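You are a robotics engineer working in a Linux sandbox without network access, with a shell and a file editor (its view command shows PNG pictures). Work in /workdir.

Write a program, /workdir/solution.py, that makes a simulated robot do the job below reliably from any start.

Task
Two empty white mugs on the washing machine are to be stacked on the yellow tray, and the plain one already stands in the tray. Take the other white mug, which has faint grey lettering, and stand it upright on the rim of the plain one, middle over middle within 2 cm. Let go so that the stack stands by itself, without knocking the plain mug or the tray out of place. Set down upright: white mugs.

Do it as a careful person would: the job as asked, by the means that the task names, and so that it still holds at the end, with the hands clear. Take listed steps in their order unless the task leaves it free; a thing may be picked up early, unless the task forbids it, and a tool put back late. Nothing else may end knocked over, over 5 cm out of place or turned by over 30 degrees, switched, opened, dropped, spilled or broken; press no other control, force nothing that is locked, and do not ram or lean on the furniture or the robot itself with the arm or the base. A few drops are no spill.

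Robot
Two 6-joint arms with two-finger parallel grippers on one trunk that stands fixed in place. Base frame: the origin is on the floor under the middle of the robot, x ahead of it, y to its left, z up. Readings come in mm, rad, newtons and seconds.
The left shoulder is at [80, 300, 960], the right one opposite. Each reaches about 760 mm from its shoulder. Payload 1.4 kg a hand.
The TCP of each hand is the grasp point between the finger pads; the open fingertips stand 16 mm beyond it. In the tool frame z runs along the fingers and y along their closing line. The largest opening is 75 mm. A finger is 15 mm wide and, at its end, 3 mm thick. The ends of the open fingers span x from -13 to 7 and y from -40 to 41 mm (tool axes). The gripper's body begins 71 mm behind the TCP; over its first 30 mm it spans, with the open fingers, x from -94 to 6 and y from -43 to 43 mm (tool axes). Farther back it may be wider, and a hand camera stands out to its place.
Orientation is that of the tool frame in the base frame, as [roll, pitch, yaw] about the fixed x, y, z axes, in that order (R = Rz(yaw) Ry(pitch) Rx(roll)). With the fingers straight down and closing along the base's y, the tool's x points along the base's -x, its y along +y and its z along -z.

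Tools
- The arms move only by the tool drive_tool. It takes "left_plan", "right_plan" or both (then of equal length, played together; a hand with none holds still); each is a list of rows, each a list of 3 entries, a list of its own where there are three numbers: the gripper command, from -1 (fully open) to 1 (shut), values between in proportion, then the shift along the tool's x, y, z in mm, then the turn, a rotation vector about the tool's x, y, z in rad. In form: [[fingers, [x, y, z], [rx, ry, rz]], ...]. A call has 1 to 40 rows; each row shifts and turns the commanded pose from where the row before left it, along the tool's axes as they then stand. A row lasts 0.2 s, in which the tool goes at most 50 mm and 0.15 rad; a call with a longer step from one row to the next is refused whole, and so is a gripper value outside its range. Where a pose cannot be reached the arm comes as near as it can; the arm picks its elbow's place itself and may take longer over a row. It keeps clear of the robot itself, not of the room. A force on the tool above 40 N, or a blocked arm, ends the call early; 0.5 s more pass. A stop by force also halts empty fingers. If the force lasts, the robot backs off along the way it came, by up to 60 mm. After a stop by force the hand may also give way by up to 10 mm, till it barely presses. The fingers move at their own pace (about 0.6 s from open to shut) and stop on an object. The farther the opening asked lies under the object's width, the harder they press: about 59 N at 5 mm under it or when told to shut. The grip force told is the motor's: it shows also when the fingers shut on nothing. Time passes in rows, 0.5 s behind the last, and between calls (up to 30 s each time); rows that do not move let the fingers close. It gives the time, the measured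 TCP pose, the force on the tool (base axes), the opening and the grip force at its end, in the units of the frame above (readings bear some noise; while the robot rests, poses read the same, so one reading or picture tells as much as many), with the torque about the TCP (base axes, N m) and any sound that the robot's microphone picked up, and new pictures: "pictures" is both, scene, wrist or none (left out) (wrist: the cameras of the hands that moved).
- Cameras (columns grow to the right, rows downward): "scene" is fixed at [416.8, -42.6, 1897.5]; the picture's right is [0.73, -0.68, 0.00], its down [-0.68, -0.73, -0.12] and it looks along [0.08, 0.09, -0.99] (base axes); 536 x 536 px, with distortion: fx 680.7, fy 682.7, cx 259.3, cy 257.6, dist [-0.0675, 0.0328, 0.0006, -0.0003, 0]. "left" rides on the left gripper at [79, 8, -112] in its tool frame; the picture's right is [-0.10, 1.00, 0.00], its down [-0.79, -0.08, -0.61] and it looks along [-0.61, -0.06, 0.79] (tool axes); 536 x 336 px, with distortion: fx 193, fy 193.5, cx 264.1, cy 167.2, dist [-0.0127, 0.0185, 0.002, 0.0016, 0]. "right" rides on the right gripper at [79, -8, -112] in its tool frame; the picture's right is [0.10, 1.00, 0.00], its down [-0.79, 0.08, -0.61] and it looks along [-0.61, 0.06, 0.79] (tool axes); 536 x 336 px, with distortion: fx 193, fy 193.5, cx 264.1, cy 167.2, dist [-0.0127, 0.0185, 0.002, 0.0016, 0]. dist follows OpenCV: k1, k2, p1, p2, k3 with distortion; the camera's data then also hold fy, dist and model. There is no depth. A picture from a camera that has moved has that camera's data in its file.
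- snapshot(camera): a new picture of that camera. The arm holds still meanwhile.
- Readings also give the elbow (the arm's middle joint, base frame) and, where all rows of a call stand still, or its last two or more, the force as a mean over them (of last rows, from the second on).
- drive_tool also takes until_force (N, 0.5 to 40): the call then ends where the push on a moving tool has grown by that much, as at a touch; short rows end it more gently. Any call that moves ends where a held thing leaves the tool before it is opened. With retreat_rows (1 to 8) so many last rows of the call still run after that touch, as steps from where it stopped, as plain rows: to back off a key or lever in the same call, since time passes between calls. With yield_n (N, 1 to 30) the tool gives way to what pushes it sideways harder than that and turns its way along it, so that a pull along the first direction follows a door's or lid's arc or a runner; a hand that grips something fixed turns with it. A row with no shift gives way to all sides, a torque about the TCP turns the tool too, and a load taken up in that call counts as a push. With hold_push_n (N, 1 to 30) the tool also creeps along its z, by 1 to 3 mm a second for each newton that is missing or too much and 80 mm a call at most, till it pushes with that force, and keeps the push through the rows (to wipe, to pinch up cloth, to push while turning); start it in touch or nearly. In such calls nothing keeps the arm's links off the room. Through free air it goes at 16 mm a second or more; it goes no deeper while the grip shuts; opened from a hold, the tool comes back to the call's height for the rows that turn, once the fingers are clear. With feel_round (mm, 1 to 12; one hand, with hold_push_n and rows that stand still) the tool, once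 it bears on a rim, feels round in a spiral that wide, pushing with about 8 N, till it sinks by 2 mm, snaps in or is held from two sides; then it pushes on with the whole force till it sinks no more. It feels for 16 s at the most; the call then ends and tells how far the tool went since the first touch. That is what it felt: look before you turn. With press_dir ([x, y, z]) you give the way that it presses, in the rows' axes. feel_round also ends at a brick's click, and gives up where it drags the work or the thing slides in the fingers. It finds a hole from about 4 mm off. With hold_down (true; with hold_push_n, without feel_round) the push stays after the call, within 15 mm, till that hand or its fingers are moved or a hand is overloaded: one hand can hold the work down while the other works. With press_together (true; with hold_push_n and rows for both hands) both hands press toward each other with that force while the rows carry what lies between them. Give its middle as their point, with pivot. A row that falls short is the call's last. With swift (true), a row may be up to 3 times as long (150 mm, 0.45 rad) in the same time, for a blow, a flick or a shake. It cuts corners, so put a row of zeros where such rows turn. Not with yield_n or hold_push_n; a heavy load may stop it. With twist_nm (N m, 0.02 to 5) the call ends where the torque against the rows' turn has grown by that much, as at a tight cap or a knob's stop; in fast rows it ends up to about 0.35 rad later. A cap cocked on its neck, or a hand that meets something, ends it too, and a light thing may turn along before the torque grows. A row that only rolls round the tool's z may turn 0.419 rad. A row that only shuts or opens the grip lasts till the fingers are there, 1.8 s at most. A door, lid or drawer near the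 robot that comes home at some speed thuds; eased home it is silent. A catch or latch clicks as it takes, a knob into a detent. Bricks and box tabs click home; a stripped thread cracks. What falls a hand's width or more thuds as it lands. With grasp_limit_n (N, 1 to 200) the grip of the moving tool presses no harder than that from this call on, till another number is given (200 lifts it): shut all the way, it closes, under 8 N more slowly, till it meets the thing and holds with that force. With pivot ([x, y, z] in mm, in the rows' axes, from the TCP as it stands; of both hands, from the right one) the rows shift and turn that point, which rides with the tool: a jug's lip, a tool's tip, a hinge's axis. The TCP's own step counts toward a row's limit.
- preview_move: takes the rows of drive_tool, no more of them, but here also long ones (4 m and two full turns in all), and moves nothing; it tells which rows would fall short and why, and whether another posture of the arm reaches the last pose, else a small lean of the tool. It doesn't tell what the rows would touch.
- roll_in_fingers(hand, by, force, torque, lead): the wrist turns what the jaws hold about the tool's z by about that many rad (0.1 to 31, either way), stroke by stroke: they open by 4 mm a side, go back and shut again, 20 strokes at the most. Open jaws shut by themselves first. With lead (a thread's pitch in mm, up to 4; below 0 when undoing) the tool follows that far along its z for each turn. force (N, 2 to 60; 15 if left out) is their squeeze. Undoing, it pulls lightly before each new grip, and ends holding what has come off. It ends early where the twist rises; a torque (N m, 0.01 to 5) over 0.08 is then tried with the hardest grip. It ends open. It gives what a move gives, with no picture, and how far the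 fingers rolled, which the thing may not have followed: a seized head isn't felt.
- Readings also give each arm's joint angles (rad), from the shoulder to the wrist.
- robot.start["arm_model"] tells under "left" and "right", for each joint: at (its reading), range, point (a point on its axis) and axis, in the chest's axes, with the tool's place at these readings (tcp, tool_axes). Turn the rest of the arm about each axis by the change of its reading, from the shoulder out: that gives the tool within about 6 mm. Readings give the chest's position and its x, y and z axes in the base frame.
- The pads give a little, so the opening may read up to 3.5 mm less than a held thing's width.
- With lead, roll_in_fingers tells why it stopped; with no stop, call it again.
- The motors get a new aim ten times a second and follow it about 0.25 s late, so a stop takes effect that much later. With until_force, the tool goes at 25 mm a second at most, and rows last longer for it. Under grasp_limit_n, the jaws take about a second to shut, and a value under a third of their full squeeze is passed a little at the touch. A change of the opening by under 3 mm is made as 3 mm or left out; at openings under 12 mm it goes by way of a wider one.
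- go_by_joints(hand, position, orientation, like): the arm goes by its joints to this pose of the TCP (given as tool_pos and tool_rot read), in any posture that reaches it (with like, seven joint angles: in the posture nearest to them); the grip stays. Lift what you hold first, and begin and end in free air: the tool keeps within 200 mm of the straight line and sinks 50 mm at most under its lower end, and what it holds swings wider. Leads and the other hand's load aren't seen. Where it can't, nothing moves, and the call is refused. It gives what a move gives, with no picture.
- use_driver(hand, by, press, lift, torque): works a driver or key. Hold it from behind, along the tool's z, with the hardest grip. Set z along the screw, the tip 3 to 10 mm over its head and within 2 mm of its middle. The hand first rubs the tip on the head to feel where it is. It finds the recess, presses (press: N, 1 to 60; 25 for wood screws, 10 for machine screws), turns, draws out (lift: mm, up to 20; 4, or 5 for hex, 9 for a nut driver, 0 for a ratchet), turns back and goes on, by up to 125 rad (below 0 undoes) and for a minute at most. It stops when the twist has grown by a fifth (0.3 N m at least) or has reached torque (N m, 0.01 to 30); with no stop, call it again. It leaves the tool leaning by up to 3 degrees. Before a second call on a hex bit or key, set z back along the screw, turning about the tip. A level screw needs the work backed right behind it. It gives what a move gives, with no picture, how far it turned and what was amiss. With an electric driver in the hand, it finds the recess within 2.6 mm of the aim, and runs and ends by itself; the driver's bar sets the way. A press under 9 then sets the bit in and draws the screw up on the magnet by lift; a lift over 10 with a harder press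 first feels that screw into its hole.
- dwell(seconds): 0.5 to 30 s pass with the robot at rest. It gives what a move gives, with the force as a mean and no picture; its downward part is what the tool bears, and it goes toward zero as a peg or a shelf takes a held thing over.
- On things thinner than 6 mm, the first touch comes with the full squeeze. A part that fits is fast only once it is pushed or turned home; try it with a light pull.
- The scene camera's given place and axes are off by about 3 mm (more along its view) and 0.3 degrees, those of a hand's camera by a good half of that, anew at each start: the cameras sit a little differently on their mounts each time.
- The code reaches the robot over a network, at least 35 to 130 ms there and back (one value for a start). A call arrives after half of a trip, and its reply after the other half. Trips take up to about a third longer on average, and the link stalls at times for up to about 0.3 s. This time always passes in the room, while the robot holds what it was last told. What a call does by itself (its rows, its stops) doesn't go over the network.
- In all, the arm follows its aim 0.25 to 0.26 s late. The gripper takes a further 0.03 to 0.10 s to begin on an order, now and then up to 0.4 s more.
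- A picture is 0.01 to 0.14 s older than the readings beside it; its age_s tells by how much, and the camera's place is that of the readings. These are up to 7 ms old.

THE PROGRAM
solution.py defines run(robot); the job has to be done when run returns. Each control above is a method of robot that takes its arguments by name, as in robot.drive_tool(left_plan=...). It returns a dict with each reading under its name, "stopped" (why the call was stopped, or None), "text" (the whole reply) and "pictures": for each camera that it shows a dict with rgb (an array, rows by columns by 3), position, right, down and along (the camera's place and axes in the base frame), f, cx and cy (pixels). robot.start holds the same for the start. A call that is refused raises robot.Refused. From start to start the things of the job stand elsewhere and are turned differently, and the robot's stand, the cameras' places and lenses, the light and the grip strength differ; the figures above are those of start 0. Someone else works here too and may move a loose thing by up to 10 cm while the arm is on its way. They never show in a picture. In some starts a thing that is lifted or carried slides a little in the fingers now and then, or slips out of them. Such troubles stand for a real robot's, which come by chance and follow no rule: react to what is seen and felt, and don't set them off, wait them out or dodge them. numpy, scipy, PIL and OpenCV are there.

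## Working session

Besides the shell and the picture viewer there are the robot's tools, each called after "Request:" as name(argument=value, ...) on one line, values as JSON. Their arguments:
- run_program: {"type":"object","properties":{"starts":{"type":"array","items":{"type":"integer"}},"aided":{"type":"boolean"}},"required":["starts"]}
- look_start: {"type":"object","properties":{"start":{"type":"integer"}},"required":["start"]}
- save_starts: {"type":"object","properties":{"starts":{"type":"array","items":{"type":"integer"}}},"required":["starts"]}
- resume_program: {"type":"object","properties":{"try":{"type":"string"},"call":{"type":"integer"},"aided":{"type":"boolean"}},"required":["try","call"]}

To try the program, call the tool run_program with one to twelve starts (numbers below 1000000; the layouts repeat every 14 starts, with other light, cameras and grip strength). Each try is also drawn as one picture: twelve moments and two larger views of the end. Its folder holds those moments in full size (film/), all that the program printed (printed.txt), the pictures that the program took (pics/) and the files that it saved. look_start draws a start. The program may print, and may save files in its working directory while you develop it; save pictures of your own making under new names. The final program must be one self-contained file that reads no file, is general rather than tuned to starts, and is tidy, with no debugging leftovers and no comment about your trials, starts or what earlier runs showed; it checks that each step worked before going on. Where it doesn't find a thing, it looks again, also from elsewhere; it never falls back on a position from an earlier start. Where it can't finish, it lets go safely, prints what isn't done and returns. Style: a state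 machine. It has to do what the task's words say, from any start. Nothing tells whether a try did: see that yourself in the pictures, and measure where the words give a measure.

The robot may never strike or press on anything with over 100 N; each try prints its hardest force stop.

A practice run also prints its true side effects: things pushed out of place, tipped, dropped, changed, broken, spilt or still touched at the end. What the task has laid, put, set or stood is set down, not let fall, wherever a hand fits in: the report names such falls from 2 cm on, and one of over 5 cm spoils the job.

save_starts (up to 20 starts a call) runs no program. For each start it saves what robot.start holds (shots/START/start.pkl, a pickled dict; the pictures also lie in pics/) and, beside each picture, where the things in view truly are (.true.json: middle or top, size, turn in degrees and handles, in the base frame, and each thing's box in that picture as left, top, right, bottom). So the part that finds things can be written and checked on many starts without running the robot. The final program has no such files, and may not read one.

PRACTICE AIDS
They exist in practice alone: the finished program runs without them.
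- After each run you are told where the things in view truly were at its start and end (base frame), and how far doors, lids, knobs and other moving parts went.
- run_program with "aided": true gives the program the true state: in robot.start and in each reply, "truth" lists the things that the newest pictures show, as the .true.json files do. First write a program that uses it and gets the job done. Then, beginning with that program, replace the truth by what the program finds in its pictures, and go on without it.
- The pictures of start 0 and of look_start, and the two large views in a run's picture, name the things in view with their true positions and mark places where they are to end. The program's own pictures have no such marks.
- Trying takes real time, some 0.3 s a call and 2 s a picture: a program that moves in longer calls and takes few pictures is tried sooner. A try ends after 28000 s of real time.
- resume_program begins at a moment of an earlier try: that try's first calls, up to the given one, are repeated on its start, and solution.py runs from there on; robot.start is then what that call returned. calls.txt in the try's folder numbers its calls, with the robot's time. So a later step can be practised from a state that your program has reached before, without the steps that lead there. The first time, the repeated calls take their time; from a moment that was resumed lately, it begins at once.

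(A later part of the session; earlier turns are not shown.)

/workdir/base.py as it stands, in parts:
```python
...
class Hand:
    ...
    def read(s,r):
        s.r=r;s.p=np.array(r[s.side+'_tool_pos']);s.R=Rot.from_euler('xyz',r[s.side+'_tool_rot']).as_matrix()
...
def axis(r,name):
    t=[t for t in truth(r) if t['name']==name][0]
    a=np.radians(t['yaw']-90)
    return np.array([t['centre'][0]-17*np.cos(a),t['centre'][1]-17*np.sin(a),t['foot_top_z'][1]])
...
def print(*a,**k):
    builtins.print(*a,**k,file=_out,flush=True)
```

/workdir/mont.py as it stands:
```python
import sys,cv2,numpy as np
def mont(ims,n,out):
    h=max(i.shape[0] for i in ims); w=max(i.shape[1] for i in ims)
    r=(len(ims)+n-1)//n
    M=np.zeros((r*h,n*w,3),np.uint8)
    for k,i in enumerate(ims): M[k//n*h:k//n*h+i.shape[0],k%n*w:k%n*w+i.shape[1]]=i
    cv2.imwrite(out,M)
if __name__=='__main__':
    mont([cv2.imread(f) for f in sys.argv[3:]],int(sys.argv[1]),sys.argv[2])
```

```bash
cd /workdir; cat > p1_head.py <<'E'
"""Stack the lettered white mug on the plain one that stands in the yellow tray.

A mug is wider than the jaws open, so it is pinched by its wall, with the hand
slanted as steeply as the arm's reach allows. Mugs are found by fitting their
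outline to the pictures. Lengths are in mm, angles in rad, places in the base frame.
"""
from collections import namedtuple

import cv2
import numpy as np
from scipy.spatial.transform import Rotation

UP = np.array([0.0, 0.0, 1.0])
DEG = np.pi / 180

# The things of the job.
WORKTOP_Z = 850.0
TRAY_FLOOR_Z = 854.0
TRAY_EDGE_Z = 880.0
MUG_HEIGHT = 97.0
MUG_RADIUS = 40.3
MUG_BORE = 36.0
MUG_FLOOR = 7.0
HANDLE_REACH = 74.0
STACK_Z = TRAY_FLOOR_Z + MUG_HEIGHT


# ---------------------------------------------------------------- geometry

def unit(v):
    return v / np.linalg.norm(v, axis=-1, keepdims=True)


def turn(rotvec):
    return Rotation.from_rotvec(rotvec).as_matrix()


def rotvec(matrix):
    return Rotation.from_matrix(matrix).as_rotvec()


def turn_between(a, b):
    """The smallest rotation that takes direction a to direction b."""
    a, b = unit(a), unit(b)
    normal = np.cross(a, b)
    sine = np.linalg.norm(normal)
    return turn(normal * np.arctan2(sine, a @ b) / max(sine, 1e-12))


def heading(azimuth):
    return np.array([np.cos(azimuth), np.sin(azimuth), 0.0])


def azimuth_of(v):
    return np.arctan2(v[1], v[0])


def wrap(angle):
    return (angle + np.pi) % (2 * np.pi) - np.pi


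def apart(a, b):
    """Level distance between places."""
    return np.linalg.norm((np.asarray(a) - b)[..., :2], axis=-1)


class Pose(namedtuple("Pose", "place axes")):
    """A frame: its origin, and its axes as columns."""

    def shifted(self, by):
        return Pose(self.place + by, self.axes)

    def outward(self, points):
        return points @ self.axes.T + self.place

    def then(self, other):
        return Pose(self.outward(other.place), self.axes @ other.axes)

    def inverse(self):
        return Pose(-self.axes.T @ self.place, self.axes.T)


class Mug(namedtuple("Mug", "foot axis")):
    """A mug's pose: the middle of its underside, and its axis."""

    @property
    def rim(self):
        return self.foot + MUG_HEIGHT * self.axis

    @property
    def tilt(self):
        return np.arccos(np.clip(self.axis[2], -1, 1))

    def carried(self, pose):
        return Mug(pose.outward(self.foot), pose.axes @ self.axis)

    def cross_axes(self):
        first = unit(np.cross(self.axis, np.eye(3)[np.argmin(np.abs(self.axis))]))
        return np.array([first, np.cross(self.axis, first)])

    def nudged(self, shift, lean):
        return Mug(self.foot + shift, unit(self.axis + lean))


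def upright(place, z):
    return Mug(np.array([place[0], place[1], z], float), UP)

E
cat > p2_vision.py <<'E'

# ------------------------------------------------------------------ vision

ANY_EDGE, DARK_INSIDE, LIGHT_INSIDE = 0, 1, 2
Outline = namedtuple("Outline", "points along kind weight")
Fit = namedtuple("Fit", "mug match seen")


class View:
    """A picture with its camera model and its edges."""

    DIRECTIONS = 24
    BORDER = 64

    def __init__(self, picture):
        self.rgb = np.asarray(picture["rgb"])
        self.height, self.width = self.rgb.shape[:2]
        self.eye = np.array(picture["position"], float)
        self.axes = np.array([picture[k] for k in ("right", "down", "along")], float).T
        self.focal = np.array([picture["f"], picture.get("fy", picture["f"])], float)
        self.centre = np.array([picture["cx"], picture["cy"]], float)
        self.dist = np.array(picture.get("dist", np.zeros(5)), float)
        self.hidden = np.zeros((self.height, self.width), np.uint8)

        smooth = cv2.GaussianBlur(self.rgb.astype(np.float32), (0, 0), 0.8)
        light = smooth.mean(axis=2)
        self.white = np.percentile(light, 85)
        self.light = light / self.white
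        self.smooth = smooth / self.white
        root = np.sqrt(self.smooth + 0.05)
        tones = np.dstack([root.mean(axis=2),
                           0.6 * (root[..., 0] - root[..., 1]),
                           0.6 * (root[..., :2].mean(axis=2) - root[..., 2])])
        self.gx = cv2.Sobel(tones, cv2.CV_32F, 1, 0, scale=0.125)
        self.gy = cv2.Sobel(tones, cv2.CV_32F, 0, 1, scale=0.125)
        self.energy = (self.gx ** 2 + self.gy ** 2).sum(axis=2)
        self.grain = max(2.5 * np.sqrt(np.percentile(self.energy, 30)), 0.004)
        self.maps = {}

    def project(self, points):
        local = (points - self.eye) @ self.axes
        depth = np.maximum(local[..., 2], 1.0)
        x, y = np.clip(local[..., 0] / depth, -4, 4), np.clip(local[..., 1] / depth, -4, 4)
        k1, k2, p1, p2, k3 = self.dist
        r2 = x * x + y * y
        gain = 1 + r2 * (k1 + r2 * (k2 + r2 * k3))
        bent = np.stack([x * gain + 2 * p1 * x * y + p2 * (r2 + 2 * x * x),
                         y * gain + p1 * (r2 + 2 * y * y) + 2 * p2 * x * y], axis=-1)
        return bent * self.focal + self.centre

    def rays(self, pixels):
        matrix = np.diag([*self.focal, 1.0])
        matrix[:2, 2] = self.centre
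        flat = cv2.undistortPoints(np.reshape(pixels, (-1, 1, 2)).astype(float), matrix, self.dist)[:, 0]
        return unit(np.c_[flat, np.ones(len(flat))] @ self.axes.T)

    def on_level(self, pixels, z):
        rays = self.rays(pixels)
        return self.eye + rays * ((z - self.eye[2]) / rays[:, 2:])

    def sample(self, image, pixels):
        spots = np.atleast_2d(pixels).astype(np.float32)
        grid = spots if spots.ndim == 3 else spots[None]
        values = cv2.remap(image, grid, None, cv2.INTER_LINEAR, borderMode=cv2.BORDER_REPLICATE)
        return values if spots.ndim == 3 else values[0]

    def shows(self, pixels):
        inside = np.all((pixels > 2) & (pixels < [self.width - 3, self.height - 3]), axis=-1)
        return inside & (self.sample(self.hidden, pixels) == 0)

    def without(self, solids):
        """The same view with convex solids (each a set of points) marked as hiding what is behind."""
        other = object.__new__(View)
        other.__dict__.update(self.__dict__, hidden=self.hidden.copy())
        for solid in solids:
            hull = cv2.convexHull(np.round(self.project(solid)).astype(np.int32))
            cv2.fillConvexPoly(other.hidden, hull, 1)
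        return other

    def response(self, kind, direction):
        """How much each pixel is like an edge of this kind and direction, 0 to 1, with a border."""
        if kind == LIGHT_INSIDE:
            kind, direction = DARK_INSIDE, (direction + self.DIRECTIONS // 2) % self.DIRECTIONS
        if kind == ANY_EDGE:
            direction %= self.DIRECTIONS // 2
        if (kind, direction) not in self.maps:
            cos, sin = heading(2 * np.pi * direction / self.DIRECTIONS)[:2].astype(np.float32)
            across = self.gx * cos + self.gy * sin
            power = (across ** 2).sum(axis=2)
            likeness = power / (power + 4 * (self.energy - power) + 2 * self.grain ** 2)
            if kind == DARK_INSIDE:
                likeness *= across[..., 0] > 0
            self.maps[kind, direction] = np.pad(likeness.astype(np.float32), self.BORDER)
        return self.maps[kind, direction]


def outline(mug, eye):
    """Points on the edges of a mug that a camera at eye sees, in the mug's own axes (x toward the eye)."""
    sight = eye - mug.foot
    height = sight @ mug.axis
    away = max(np.linalg.norm(sight - height * mug.axis), MUG_RADIUS + 0.5)
    graze = np.arccos(MUG_RADIUS / away)
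    parts = []

    def arc(radius, z, angles, kind, weight):
        cos, sin, zero = np.cos(angles), np.sin(angles), np.zeros(len(angles))
        parts.append((np.c_[radius * cos, radius * sin, zero + z], np.c_[-sin, cos, zero], zero + kind, zero + weight))

    ring = wrap(np.arange(40) * np.pi / 20)
    near = np.abs(ring) < graze
    look_down = (height - MUG_HEIGHT) / away
    if look_down > 0.05:
        arc(MUG_RADIUS, MUG_HEIGHT, ring[~near], ANY_EDGE, 1.0)
        arc(MUG_BORE, MUG_HEIGHT, ring[near], DARK_INSIDE, 1.0)
    else:
        arc(MUG_RADIUS, MUG_HEIGHT, ring[near], ANY_EDGE, 1.0)
    if look_down > 0.25:
        arc(MUG_BORE, MUG_HEIGHT, ring[~near], DARK_INSIDE, 0.5)
        share = (MUG_HEIGHT - MUG_FLOOR) / (height - MUG_FLOOR)
        at_rim = np.hypot(MUG_BORE * np.cos(ring) * (1 - share) + away * share, MUG_BORE * np.sin(ring) * (1 - share))
        arc(MUG_BORE, MUG_FLOOR, ring[at_rim < MUG_BORE - 3], DARK_INSIDE, 1.0)
    if height > 0:
        arc(MUG_RADIUS, 0.0, ring[near], ANY_EDGE, 1.0)
    count = int(18 * away / np.linalg.norm(sight))
    for sign in (1, -1):
        z = np.linspace(6, MUG_HEIGHT - 6, count)
        edge = MUG_RADIUS * heading(sign * graze)
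        parts.append((edge + np.outer(z, UP), np.tile(-sign * UP, (count, 1)), np.full(count, ANY_EDGE), np.ones(count)))
    points, along, kind, weight = (np.concatenate(column) for column in zip(*parts))
    return Outline(points, along, kind.astype(int), weight)


def facing(mug, eye):
    """The mug's frame with its x toward the eye."""
    side = unit(np.cross(mug.axis, eye - mug.foot) + 1e-9)
    return Pose(mug.foot, np.c_[np.cross(side, mug.axis), side, mug.axis])


def draw(view, mug, shape):
    """Pixels and outward normals of an outline."""
    frame = facing(mug, view.eye)
    pixels = view.project(frame.outward(shape.points))
    along = unit(view.project(frame.outward(shape.points + shape.along)) - pixels + 1e-9)
    return pixels, np.c_[-along[:, 1], along[:, 0]]


def slide_outline(view, mug, reach):
    """Slide the mug's outline over the picture by up to reach pixels: the best score and its shift."""
    shape = outline(mug, view.eye)
    pixels, normals = draw(view, mug, shape)
    shown = view.shows(pixels)
    directions = np.round(np.arctan2(normals[:, 1], normals[:, 0]) * View.DIRECTIONS / (2 * np.pi)).astype(int)
    corners = np.round(pixels).astype(int) + View.BORDER - reach
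    size = 2 * reach + 1
    total = np.zeros((size, size), np.float32)
    for i in np.flatnonzero(shown):
        x, y = corners[i]
        total += shape.weight[i] * view.response(shape.kind[i], directions[i] % View.DIRECTIONS)[y:y + size, x:x + size]
    y, x = np.unravel_index(np.argmax(total), total.shape)
    return total[y, x] / (shape.weight[shown].sum() + 10), np.array([x - reach, y - reach], float)


def nearest_edges(view, pixels, normals, kind, reach):
    """For each outline point the way along its normal to the likeliest edge, and how clear that edge is."""
    steps = np.arange(-reach - 0.5, reach + 0.6, 0.5)
    spots = pixels[:, None] + steps[None, :, None] * normals[:, None]
    gx, gy = view.sample(view.gx, spots), view.sample(view.gy, spots)
    across = gx * normals[:, 0, None, None] + gy * normals[:, 1, None, None]
    power = (across ** 2).sum(axis=2)
    aslant = np.maximum((gx ** 2 + gy ** 2).sum(axis=2) - power, 0)
    clear = power / (power + 4 * aslant + view.grain ** 2)
    clear *= (kind[:, None] == ANY_EDGE) | (across[..., 0] > 0)
    size = np.sqrt(power)
    before, here, after = size[:, :-2], size[:, 1:-1], size[:, 2:]
    clear = clear[:, 1:-1] * ((here >= before) & (here > after))
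    offsets = steps[1:-1] + 0.25 * (after - before) / np.maximum(2 * here - before - after, 1e-9) * (clear > 0)
    best = np.argmax(clear * np.exp(-(offsets / reach) ** 2), axis=1)
    rows = np.arange(len(pixels))
    return offsets[rows, best], clear[rows, best]


def refine(view, mug, expected, spread, lean):
    """Fit a mug's pose to the edges near its outline.

    It is drawn toward the expected pose, which is good to spread (mm along x, y, z) and lean (rad).
    """
    scale = np.array([*spread, lean, lean])
    for reach in (4, 3, 3, 2, 2, 2):
        shape = outline(mug, view.eye)
        pixels, normals = draw(view, mug, shape)
        shown = view.shows(pixels)
        offsets, clear = nearest_edges(view, pixels, normals, shape.kind, reach)
        cross = mug.cross_axes()

        def moved(by):
            return mug.nudged(by[:3], by[3:] @ cross)

        probes = np.array([0.2, 0.2, 0.2, 0.002, 0.002])
        slopes = np.array([((draw(view, moved(probe), shape)[0] - pixels) * normals).sum(axis=1)
                           for probe in np.diag(probes)]).T / probes
        pull = np.r_[expected.foot - mug.foot, cross @ expected.axis]
        change = np.zeros(5)
        for _ in range(4):
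            misses = (offsets - slopes @ change) / (0.35 * reach)
            weights = shown * shape.weight * clear / (1 + misses ** 2) ** 2
            change = np.linalg.solve(slopes.T @ (slopes * weights[:, None]) + np.diag(scale ** -2.0),
                                     slopes.T @ (weights * offsets) + pull / scale ** 2)
        mug = moved(change)
    agree = clear * np.exp(-((offsets - slopes @ change) / 1.2) ** 2)
    seen = (shape.weight * shown).sum()
    return Fit(mug, (agree * shape.weight * shown).sum() / (seen + 5), seen / shape.weight.sum())
E
cat > devlib.py <<'E'
import pickle,json,cv2,numpy as np,glob,time
from mont import mont
np.set_printoptions(precision=1,suppress=True,linewidth=200)
def load(*files):
    g={}
    exec('\n'.join(open(f).read() for f in files),g); return g
def tmug(things,name,g):
    t=[t for t in things if t['name']==name]
    if not t: return None
    t=t[0];a=np.radians(t['yaw']-90)
    return g['Mug'](np.array([t['centre'][0]-17*np.cos(a),t['centre'][1]-17*np.sin(a),t['centre'][2]-48.3]),g['UP'])
def overlay(g,view,mugs,z=4,size=None,flip=False):
    im=cv2.resize(view.rgb[:,:,::-1],None,fx=z,fy=z,interpolation=cv2.INTER_CUBIC)
    h=cv2.resize(view.hidden,None,fx=z,fy=z,interpolation=cv2.INTER_NEAREST)>0
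    im[h]=(im[h]*0.75+[50,0,0]).astype(np.uint8)
    P=[]
    for m,col in zip(mugs,[(0,255,0),(0,0,255),(255,255,0),(255,0,255)]):
        sh=g['outline'](m,view.eye);px,n=g['draw'](view,m,sh);P.append(px)
        for p,nn in zip(px,n):
            q=(p+.5)*z-.5
            cv2.circle(im,(int(q[0]),int(q[1])),1 if z<4 else 2,col,-1)
    if size:
        c=(P[0].min(0)+P[0].max(0))/2*z
        im=cv2.getRectSubPix(im,(size[0]*z,size[1]*z),tuple(map(float,c)))
    return im[::-1,::-1].copy() if flip else im
E
cat > t1.py <<'E'
from devlib import *
g=load('p1_head.py','p2_vision.py');globals().update(g)
ims=[]
for s in range(20):
    d=pickle.load(open(f'shots/{s}/start.pkl','rb'));T=json.load(open(f'shots/{s}/pics/000_scene.true.json'))['things']
    v=View(d['pictures']['scene']);out=[]
    for n,z in (('wrapped mug blank',850),('plain mug',854)):
        m=upright(tmug(T,n,g).foot,z)
        sc,sh=slide_outline(v,m,15)
        m2=upright(v.on_level(v.project(m.foot+50*UP)+sh,z+50)[0],z)
        f=refine(v,m2,m2,(20,20,.5),.002)
        f2=refine(v,f.mug,f.mug,(20,20,.5),.2)
        out+=[round(float(sc),2),f.mug.foot-m.foot,round(f.match,2),np.degrees(f2.mug.axis[:2])]
        if s in (0,2,6,7,10,12): ims.append(overlay(g,v,[f.mug],4,(100,100)))
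    print(s,round(v.grain,4),*out)
mont(ims,4,'m1.png')
E
time python3 t1.py
```

```text
0 0.005 0.81 [ 4. -0. -0.] 0.83 [-0.2  0.1] 0.84 [ 4.2 -0.3  0. ] 0.85 [-0.2  0.2]
1 0.0077 0.7 [ 2.   3.2 -0.1] 0.73 [-0.2  0.1] 0.79 [ 1.4  1.6 -0. ] 0.82 [-0.1 -0.1]
2 0.0049 0.74 [-2.3 -3.5 -0. ] 0.77 [-0.2  0.4] 0.84 [-3.  -4.5  0. ] 0.86 [-0.1  0.3]
3 0.0085 0.75 [12.6 -0.3  0. ] 0.77 [-0.6 -0.3] 0.83 [12.9  1.1  0. ] 0.81 [-0.4 -0.3]
4 0.0081 0.77 [0.6 2.6 0. ] 0.8 [ 0.1 -0.1] 0.81 [0.3 3.1 0. ] 0.83 [ 0.  -0.1]
5 0.0052 0.79 [-3.3  6.7 -0. ] 0.82 [ 0.1 -0.2] 0.82 [-2.6  6.1  0. ] 0.82 [ 0.3 -0.1]
6 0.0107 0.62 [ 4.  -0.3 -0. ] 0.65 [-0.4  0.2] 0.77 [3.8 0.  0. ] 0.79 [0.  0.1]
7 0.0081 0.7 [ 2.9 -3.8  0. ] 0.75 [-0.1  0.3] 0.82 [ 4.  -2.5  0.1] 0.84 [-0.1  0.1]
8 0.0073 0.78 [1.8 2.7 0. ] 0.83 [-0.1 -0. ] 0.83 [1.1 3.6 0.1] 0.84 [-0.  -0.1]
9 0.0069 0.76 [-6.2 -1.9  0. ] 0.8 [0.1 0.2] 0.82 [-6.9 -1.6  0. ] 0.85 [0.1 0.1]
10 0.0055 0.72 [-0.1  4.7  0. ] 0.76 [-0.2 -0.1] 0.83 [1.9 5.  0. ] 0.85 [-0.2 -0.2]
11 0.0113 0.68 [-0.5 -5.1  0. ] 0.74 [-0.1  0.4] 0.77 [-0.9 -4.   0. ] 0.81 [0.1 0.2]
12 0.009 0.78 [ 4.1 -1.5  0. ] 0.8 [-0.4 -0.1] 0.79 [ 4.2 -1.1  0. ] 0.8 [-0.1  0.1]
13 0.0051 0.77 [-0.6 -0.7  0.1] 0.81 [-0.1 -0.1] 0.84 [2.  0.3 0.1] 0.83 [ 0.1 -0.1]
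14 0.0052 0.8 [-0.7  4.9  0.1] 0.79 [0.1 0. ] 0.83 [-0.5  7.8  0.1] 0.76 [ 0.  -0.1]
15 0.0056 0.82 [4.1 0.4 0.1] 0.85 [ 0.2 -0. ] 0.85 [3.7 2.7 0.1] 0.86 [0.  0.1]
16 0.0103 0.74 [-2.6 -3.4  0. ] 0.78 [0.3 0.1] 0.79 [-3.5 -2.2  0. ] 0.78 [0.5 0.3]
17 0.0058 0.81 [0.6 2.9 0. ] 0.86 [-0.  -0.1] 0.84 [0.4 3.3 0.1] 0.87 [ 0.1 -0.1]
18 0.0055 0.8 [3.2 4.2 0. ] 0.86 [-0.1 -0.1] 0.81 [3.9 4.7 0. ] 0.82 [-0.2 -0.1]
19 0.0064 0.75 [ 2.7 -9.4  0. ] 0.76 [-0.4  0.5] 0.83 [ 4.  -8.8  0. ] 0.85 [-0.2  0.2]
real	0m13.186s
user	0m11.580s
sys	0m0.381s
```

View /workdir/m1.png

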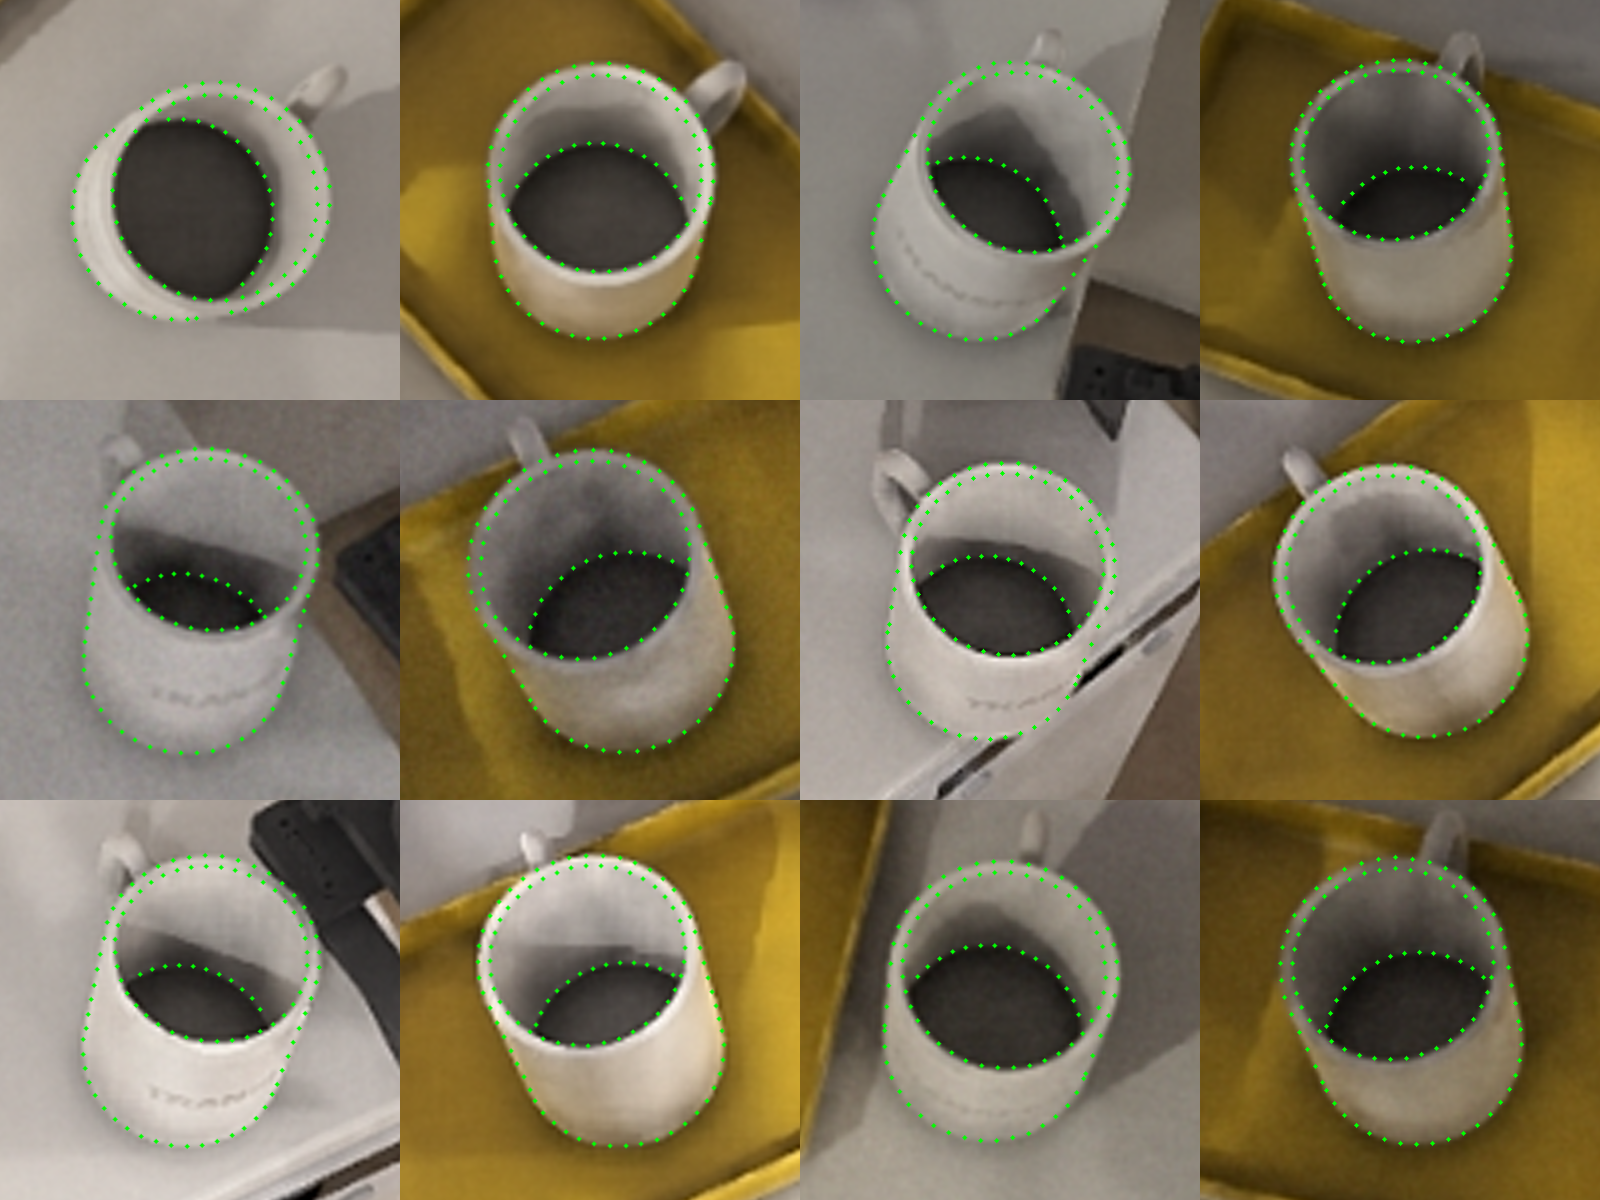

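```bash
cd /workdir; cat > p3_find.py <<'E'


def find_standing(view, z, middle, radius):
    """Upright mugs with their feet at height z within about radius of middle, the clearest first."""
    cell = 60.0
    steps = np.arange(-(radius // cell), radius // cell + 1) * cell
    found = []
    for dx in steps:
        for dy in steps:
            guess = upright(middle + np.array([dx, dy, 0]), z)
            waist = guess.foot + 0.5 * MUG_HEIGHT * UP
            reach = int(0.75 * cell * view.focal[0] / np.linalg.norm(waist - view.eye))
            score, shift = slide_outline(view, guess, min(reach, View.BORDER))
            if score > 0.3:
                guess = upright(view.on_level(view.project(waist) + shift, waist[2])[0], z)
                found.append((score, guess))
    fits = []
    for _, guess in sorted(found, key=lambda entry: -entry[0])[:14]:
        if all(apart(guess.foot, fit.mug.foot) > 4 for fit in fits):
            fits.append(refine(view, guess, guess, (20, 20, 0.3), 0.002))
    mugs = []
    for fit in sorted(fits, key=lambda fit: -fit.match):
        if all(apart(fit.mug.foot, other.mug.foot) > 1.8 * MUG_RADIUS for other in mugs):
            mugs.append(fit)
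    return mugs


def track(view, expected, reach, spread, lean, leans=(0.0,), depths=(0.0,)):
    """Fit a mug that lies within reach pixels of where it is expected, trying several leans and distances."""
    waist = expected.foot + 0.5 * MUG_HEIGHT * expected.axis
    sight = unit(waist - view.eye)
    cross = expected.cross_axes()
    guesses = []
    for depth in depths:
        for lean_a in leans:
            for lean_b in leans:
                axis = unit(expected.axis + np.array([lean_a, lean_b]) @ cross)
                guess = Mug(waist + depth * sight - 0.5 * MUG_HEIGHT * axis, axis)
                score, shift = slide_outline(view, guess, reach)
                swing = turn_between(sight, view.rays(view.project(waist) + shift)[0])
                guesses.append((score, guess.carried(Pose(view.eye - swing @ view.eye, swing))))
    guesses.sort(key=lambda entry: -entry[0])
    fits = [refine(view, guess, expected, spread, lean) for _, guess in guesses[:5]]
    return max(fits, key=lambda fit: fit.match)


def yellow_mask(view):
    red, green, blue = np.moveaxis(view.smooth, 2, 0)
    return ((blue < 0.5 * green) & (green > 0.62 * red) & (green < 1.1 * red) & (red > 0.2)).astype(np.uint8)


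def stands_in_tray(view, mug):
    ring = mug.foot + 62 * np.array([heading(a) for a in np.arange(36) * 10 * DEG])
    return view.sample(yellow_mask(view), view.project(ring)).mean() > 0.3


def handle_direction(view, mug):
    """The azimuth in which an upright mug's handle points, from the edges of its bow."""
    bow = np.linspace(-0.6, 1.25, 12)
    radius, z = MUG_RADIUS + 4 + 29 * np.cos(bow), 50 + 33 * np.sin(bow)
    body = mug_solid(mug, 1.0)
    view = view.without([body])
    azimuths = np.arange(90) * 4 * DEG
    scores = []
    for azimuth in azimuths:
        score = 0.0
        for side in (-5, 5):
            points = mug.foot + np.outer(radius, heading(azimuth)) + np.outer(z, UP) + side * heading(azimuth + np.pi / 2)
            pixels = view.project(points)
            along = np.gradient(pixels, axis=0)
            normals = unit(np.c_[-along[:, 1], along[:, 0]] + 1e-9)
            offsets, clear = nearest_edges(view, pixels, normals, np.full(len(bow), ANY_EDGE), 2)
            score += (clear * np.exp(-(offsets / 1.5) ** 2) * view.shows(pixels)).sum()
        scores.append(score)
    scores = np.array(scores)
    scores = scores + 0.5 * (np.roll(scores, 1) + np.roll(scores, -1))
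    return wrap(azimuths[np.argmax(scores)]), scores


def mug_solid(mug, margin):
    ring = np.array([heading(a)[:2] for a in np.arange(24) * 15 * DEG]) @ mug.cross_axes() * (MUG_RADIUS + margin)
    return np.concatenate([mug.foot - margin * mug.axis + ring, mug.rim + margin * mug.axis + ring])
E
cat > t2.py <<'E'
from devlib import *
g=load('p1_head.py','p2_vision.py','p3_find.py');globals().update(g)
for s in range(20):
    d=pickle.load(open(f'shots/{s}/start.pkl','rb'));T=json.load(open(f'shots/{s}/pics/000_scene.true.json'))['things']
    t0=time.process_time()
    v=View(d['pictures']['scene'])
    F=find_standing(v,851,np.array([520,0,0]),420)
    out=[]
    for f in F[:2]:
        h,sc=handle_direction(v,f.mug);k=np.argmax(sc);rest=np.roll(sc,-k)[7:-6].max()
        out+=[f.mug.foot[:2],round(f.match,2),'tray' if stands_in_tray(v,f.mug) else '    ','h %4.0f %.0f/%.0f |'%(np.degrees(h),sc.max(),rest)]
    print(s,*out,[round(float(f.match),2) for f in F[2:]],round(time.process_time()-t0,1))
E
python3 t2.py
cat > t3.py <<'E'
from devlib import *
g=load('p1_head.py','p2_vision.py','p3_find.py');globals().update(g)
L=pickle.load(open('runs/002_start12/log.pkl','rb'))
ims=[]
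for tag,c,r in L:
    if c!='left': continue
    v=View(r['pictures'][c]);m=tmug(r['truth'],'wrapped mug blank',g)
    t0=time.process_time()
    f=track(v,m,40,(20,20,20),.15,(-.07,0,.07),(-16,-8,0,8,16))
    print(tag,f.mug.foot-m.foot,np.degrees(f.mug.axis[:2]),round(f.match,2),round(f.seen,2),round(time.process_time()-t0,1))
    ims.append(overlay(g,v,[f.mug],2,(200,220),True))
mont(ims,4,'m1.png')
E
python3 t3.py
```

```text
0 [604.7 130.2] 0.85 tray h    0 16/9 | [568.8 -97. ] 0.83      h    0 14/5 | [0.43, 0.33, 0.33, 0.24, 0.22] 1.3
1 [502.7  82.1] 0.82 tray h    0 10/9 | [ 468.6 -221.7] 0.73      h    0 11/8 | [0.27, 0.26, 0.21] 1.3
2 [498.1 126.2] 0.86 tray h  -52 13/10 | [ 542.3 -203.4] 0.76      h    4 10/8 | [0.33, 0.24, 0.2] 1.3
3 [563.8 131.3] 0.78 tray h    0 15/9 | [586.3 -67.1] 0.77      h    0 8/6 | [0.52, 0.3, 0.28, 0.18] 1.3
4 [501.1 133.6] 0.82 tray h    0 14/9 | [ 382.5 -138.2] 0.8      h    0 14/9 | [0.25, 0.23, 0.22, 0.19] 1.3
5 [498.  136.6] 0.82 tray h    0 13/9 | [ 459.5 -145.2] 0.81      h    0 13/7 | [0.43, 0.4, 0.29, 0.21] 1.3
6 [504.9 130. ] 0.78 tray h    0 19/8 | [ 521.6 -192. ] 0.64      h    0 12/11 | [0.4, 0.25, 0.24, 0.22, 0.21] 1.2
7 [505.1  77.4] 0.82 tray h    0 18/8 | [ 365.7 -172.5] 0.75      h    0 16/12 | [0.54, 0.43, 0.23, 0.22, 0.17, 0.17] 1.3
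8 [ 530.6 -134.1] 0.83      h    4 10/6 | [551.5  83.9] 0.82 tray h    0 15/8 | [0.54, 0.25, 0.25, 0.24] 1.3
9 [493.8 128.5] 0.84 tray h    0 18/10 | [518.5 -68.7] 0.8      h    0 11/6 | [0.44, 0.24, 0.2, 0.18] 1.4
10 [553.2  85. ] 0.84 tray h    0 12/10 | [ 447.6 -185.3] 0.77      h    4 11/11 | [0.36, 0.27, 0.23] 1.3
11 [600.1 176. ] 0.8 tray h    0 17/8 | [554.2 -91.8] 0.74      h    0 10/4 | [0.5, 0.23, 0.22, 0.18] 1.3
12 [494.8 -49.5] 0.8      h    0 18/10 | [505.  129.5] 0.79 tray h    0 13/9 | [0.28, 0.24, 0.21, 0.21, 0.21, 0.19] 1.3
13 [ 401.2 -178.5] 0.81      h    4 14/10 | [502.9  80.4] 0.81 tray h    0 20/9 | [0.5, 0.39, 0.29, 0.23, 0.2] 1.4
14 [564.2 -92.2] 0.8      h    0 13/4 | [600.2 138.6] 0.73 tray h    0 13/11 | [0.34, 0.3, 0.23, 0.21] 1.4
15 [ 471.  -224.5] 0.85      h    0 17/6 | [504.1  83.3] 0.83 tray h    0 16/10 | [0.55, 0.31, 0.26, 0.23] 1.3
16 [ 542.3 -203.1] 0.78      h    0 10/8 | [496.9 128. ] 0.76 tray h    0 15/10 | [0.26, 0.25, 0.15] 1.1
17 [574.4 -64.1] 0.86      h    0 14/6 | [550.9 133.8] 0.85 tray h    0 17/10 | [0.34, 0.21, 0.21] 1.2
18 [ 384.9 -136.8] 0.85      h    0 17/10 | [505.  135.4] 0.8 tray h    0 13/12 | [0.35, 0.31, 0.28, 0.24, 0.19] 1.5
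19 [505. 121.] 0.85 tray h    0 14/11 | [ 465.4 -161. ] 0.76      h    0 16/8 | [0.39, 0.31, 0.26, 0.22, 0.2] 1.4
above [-4.7 -1.3  1.8] [1.7 1. ] 0.72 0.78 0.5
pre [-3.2 -1.9  1.4] [1.4 1.1] 0.71 0.82 0.5
at [-2.6 -1.3  0.8] [1.4 1.1] 0.61 0.94 0.4
shut [-2.9 -0.9 -0.1] [1.5 1.1] 0.62 0.94 0.4
lift [-4.9  0.3  2.5] [ 4.7 -1.2] 0.61 0.94 0.5
high [-4.3 -0.3  1.7] [ 4.5 -1.2] 0.56 0.96 0.5
over [-2.3 -1.3  1.5] [ 5.4 -0.1] 0.55 0.99 0.5
over2 [-3.7 -1.2  0.8] [4.9 0. ] 0.63 0.95 0.5
touch [-4.9  0.7  0.8] [ 6.1 -0.6] 0.56 0.95 0.5
open [-1.2 -0.4 -1. ] [1.6 0.5] 0.63 0.89 0.5
away [-0.4 -0.2 -0.5] [0.9 1.2] 0.74 0.82 0.5
```

View /workdir/m1.png

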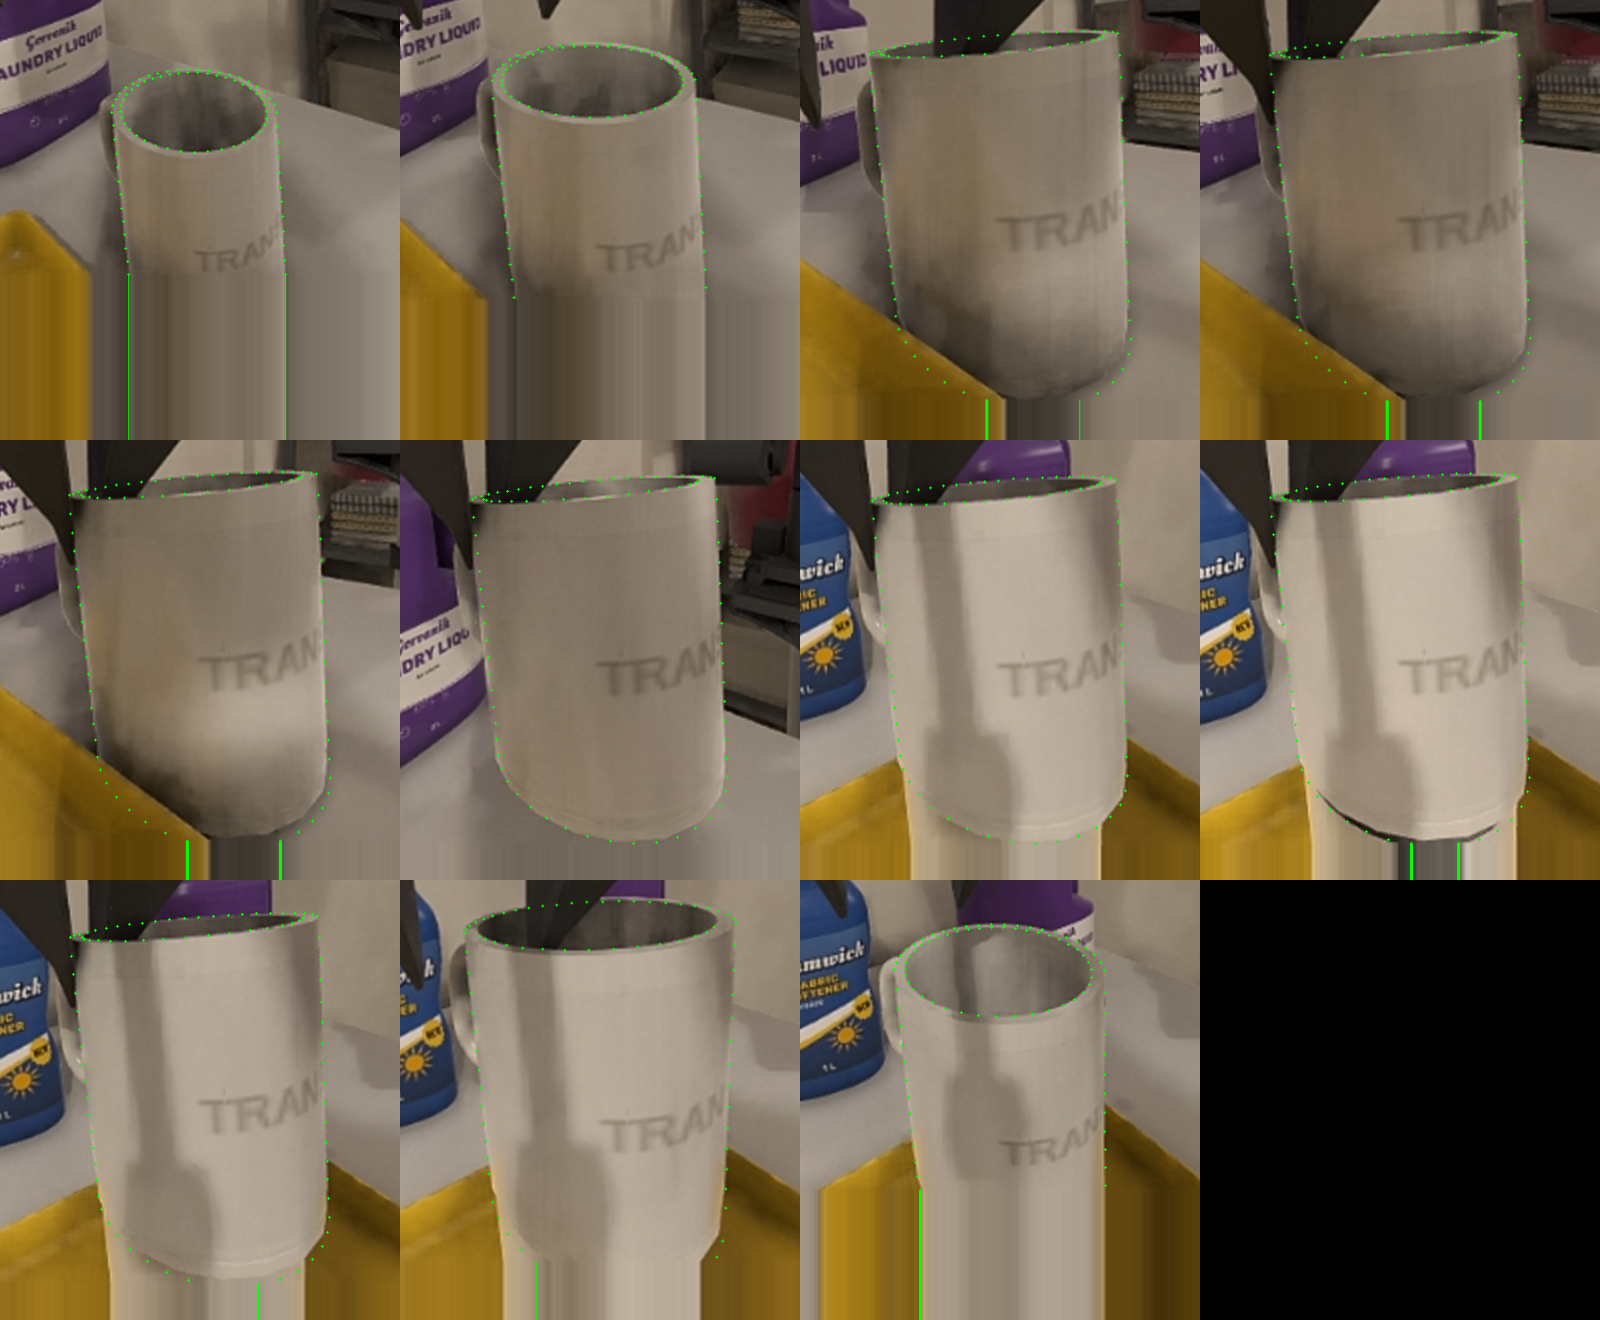

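```bash
cd /workdir; python3 - <<'E'
import re
s=open('p3_find.py').read()
a=s.index('def handle_direction'); b=s.index('def mug_solid')
s=s[:a]+'''def looks_like_mug(view, mug):
    """Whether the rim is pale and the visible part of the floor much darker."""
    frame = facing(mug, view.eye)
    ring = np.array([heading(a) for a in np.arange(24) * 15 * DEG])
    rim = view.project(frame.outward(0.5 * (MUG_RADIUS + MUG_BORE) * ring + MUG_HEIGHT * UP))
    bore = view.project(frame.outward(np.array([[x, y, MUG_HEIGHT] for x in (20, 26) for y in (-10, 0, 10)])))
    rim = rim[view.shows(rim)]
    if len(rim) < 6:
        return False
    pale = np.median(view.sample(view.light, rim))
    return pale > 0.42 and view.sample(view.light, bore).min() < 0.65 * pale


def handle_direction(view, mug):
    """The azimuth in which an upright mug's handle points, from the two edges of its bow."""
    bow = np.linspace(-0.6, 1.25, 12)
    radius, z = MUG_RADIUS + 4 + 29 * np.cos(bow), 50 + 33 * np.sin(bow)
    view = view.without([mug_solid(mug, 1.0)])
    azimuths = np.arange(90) * 4 * DEG
    scores = []
    for azimuth in azimuths:
        middle = mug.foot + np.outer(radius, heading(azimuth)) + np.outer(z, UP)
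        edges = []
        for side in (-5, 5):
            pixels = view.project(middle + side * heading(azimuth + np.pi / 2))
            along = np.gradient(pixels, axis=0)
            normals = unit(np.c_[-along[:, 1], along[:, 0]] + 1e-9)
            offsets, clear = nearest_edges(view, pixels, normals, np.full(len(bow), ANY_EDGE), 2)
            edges.append(clear * np.exp(-(offsets / 1.5) ** 2) * view.shows(pixels))
        tint = view.sample(yellow_mask(view), view.project(middle))
        scores.append((np.sqrt((edges[0] + 0.05) * (edges[1] + 0.05)) * (1 - tint)).sum())
    scores = np.array(scores)
    scores = scores + 0.5 * (np.roll(scores, 1) + np.roll(scores, -1))
    return wrap(azimuths[np.argmax(scores)]), scores


'''+s[b:]
s=s.replace('''        if all(apart(fit.mug.foot, other.mug.foot) > 1.8 * MUG_RADIUS for other in mugs):
''','''        alone = all(apart(fit.mug.foot, other.mug.foot) > 1.8 * MUG_RADIUS for other in mugs)
        if alone and looks_like_mug(view, fit.mug):
''')
open('p3_find.py','w').write(s)
E
python3 t2.py
cat > t4.py <<'E'
# calibrate the profile: mean residual per feature
from devlib import *
g=load('p1_head.py','p2_vision.py','p3_find.py');globals().update(g)
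L=pickle.load(open('runs/002_start12/log.pkl','rb'))+pickle.load(open('runs/004_start12/log.pkl','rb'))
acc={}
def add(key,v,m):
    sh=outline(m,v.eye);px,n=draw(v,m,sh);o,c=nearest_edges(v,px,n,sh.kind,3)
    mm=np.linalg.norm(m.foot+50*UP-v.eye)/v.focal[0]
    for p,oo,cc,ok in zip(sh.points,o,c,v.shows(px)):
        if cc>.6 and ok:
            r=np.hypot(*p[:2]);z=p[2]
            k='side' if 0.1<z<96 and r>38 else ('r%.0f z%.0f %s'%(r,z,'near' if p[0]>10 else 'far'))
            acc.setdefault((key,k),[]).append(oo*mm)
for tag,c,r in L:
    if c!='left': continue
    v=View(r['pictures'][c]);m=tmug(r['truth'],'wrapped mug blank',g)
    f=track(v,m,40,(20,20,20),.15,(-.07,0,.07),(-8,0,8));add('wrist',v,f.mug)
for s in range(20):
    d=pickle.load(open(f'shots/{s}/start.pkl','rb'));v=View(d['pictures']['scene'])
    for f in find_standing(v,851,np.array([520,0,0]),300)[:2]: add('scene%d'%stands_in_tray(v,f.mug),v,f.mug)
for k in sorted(acc): print(k,len(acc[k]),np.round(np.percentile(acc[k],[25,50,75]),2).tolist())
E
python3 t4.py
```

```text
0 [604.7 130.2] 0.85 tray h    0 8/0 | [568.8 -97. ] 0.83      h    0 7/3 | [] 1.8
1 [502.7  82.1] 0.82 tray h    0 6/2 | [ 468.6 -221.7] 0.73      h    0 5/4 | [0.21] 1.7
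2 [498.1 126.2] 0.86 tray h    0 5/1 | [ 542.3 -203.4] 0.76      h    0 5/4 | [0.24] 1.8
3 [563.8 131.3] 0.78 tray h    0 8/0 | [586.3 -67.1] 0.77      h    4 5/4 | [] 1.8
4 [501.1 133.6] 0.82 tray h    0 7/0 | [ 382.5 -138.2] 0.8      h    0 7/5 | [0.19] 1.8
5 [498.  136.6] 0.82 tray h    0 6/0 | [ 459.5 -145.2] 0.81      h    0 6/4 | [] 1.9
6 [504.9 130. ] 0.78 tray h    0 10/1 | [ 521.6 -192. ] 0.64      h -132 6/6 | [] 1.8
7 [505.1  77.4] 0.82 tray h    0 10/1 | [ 365.7 -172.5] 0.75      h    0 8/6 | [] 1.9
8 [ 530.6 -134.1] 0.83      h    4 5/4 | [551.5  83.9] 0.82 tray h    0 7/0 | [] 1.9
9 [493.8 128.5] 0.84 tray h    0 10/0 | [518.5 -68.7] 0.8      h    0 5/3 | [] 1.8
10 [553.2  85. ] 0.84 tray h    0 6/2 | [ 447.6 -185.3] 0.77      h  -76 6/6 | [] 1.7
11 [600.1 176. ] 0.8 tray h    0 10/0 | [554.2 -91.8] 0.74      h    0 5/3 | [] 1.9
12 [494.8 -49.5] 0.8      h    0 8/5 | [505.  129.5] 0.79 tray h    0 6/0 | [] 1.9
13 [ 401.2 -178.5] 0.81      h    4 7/5 | [502.9  80.4] 0.81 tray h    0 9/0 | [] 1.8
14 [564.2 -92.2] 0.8      h    0 7/3 | [600.2 138.6] 0.73 tray h    0 6/0 | [0.19] 1.8
15 [ 471.  -224.5] 0.85      h    0 9/4 | [504.1  83.3] 0.83 tray h    0 7/0 | [] 1.8
16 [ 542.3 -203.1] 0.78      h    0 5/4 | [496.9 128. ] 0.76 tray h    0 8/0 | [] 1.9
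17 [574.4 -64.1] 0.86      h    0 7/4 | [550.9 133.8] 0.85 tray h    0 8/0 | [] 1.8
18 [ 384.9 -136.8] 0.85      h    0 9/5 | [505.  135.4] 0.8 tray h    0 7/2 | [0.24] 2.0
19 [505. 121.] 0.85 tray h    0 8/0 | [ 465.4 -161. ] 0.76      h    0 7/5 | [] 2.0
('scene0', 'r36 z7 far') 285 [-0.23, -0.04, 0.14]
('scene0', 'r36 z97 far') 278 [-0.7, -0.3, -0.06]
('scene0', 'r36 z97 near') 337 [-0.09, 0.08, 0.24]
('scene0', 'r40 z0 far') 24 [-0.16, 0.05, 0.3]
('scene0', 'r40 z0 near') 323 [-0.59, -0.25, 0.02]
('scene0', 'r40 z97 far') 426 [-0.04, 0.15, 0.37]
('scene0', 'r40 z97 near') 2 [0.35, 0.44, 0.53]
('scene0', 'side') 174 [-0.71, -0.53, -0.29]
('scene1', 'r36 z7 far') 287 [-0.06, 0.08, 0.29]
('scene1', 'r36 z97 far') 393 [-0.57, -0.23, -0.03]
('scene1', 'r36 z97 near') 331 [-0.01, 0.17, 0.39]
('scene1', 'r40 z0 far') 30 [0.41, 0.52, 0.69]
('scene1', 'r40 z0 near') 338 [-0.03, 0.14, 0.4]
('scene1', 'r40 z97 far') 425 [0.4, 0.66, 0.87]
('scene1', 'r40 z97 near') 2 [1.05, 1.1, 1.15]
('scene1', 'side') 188 [-0.9, -0.73, -0.52]
('wrist', 'r36 z97 far') 58 [-0.47, -0.19, -0.02]
('wrist', 'r36 z97 near') 354 [-0.13, -0.01, 0.27]
('wrist', 'r40 z0 near') 305 [-1.05, -0.39, 0.17]
('wrist', 'r40 z97 far') 445 [-0.57, -0.16, 0.11]
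('wrist', 'r40 z97 near') 61 [-0.56, -0.1, 0.26]
('wrist', 'side') 824 [-0.21, -0.05, 0.09]
```

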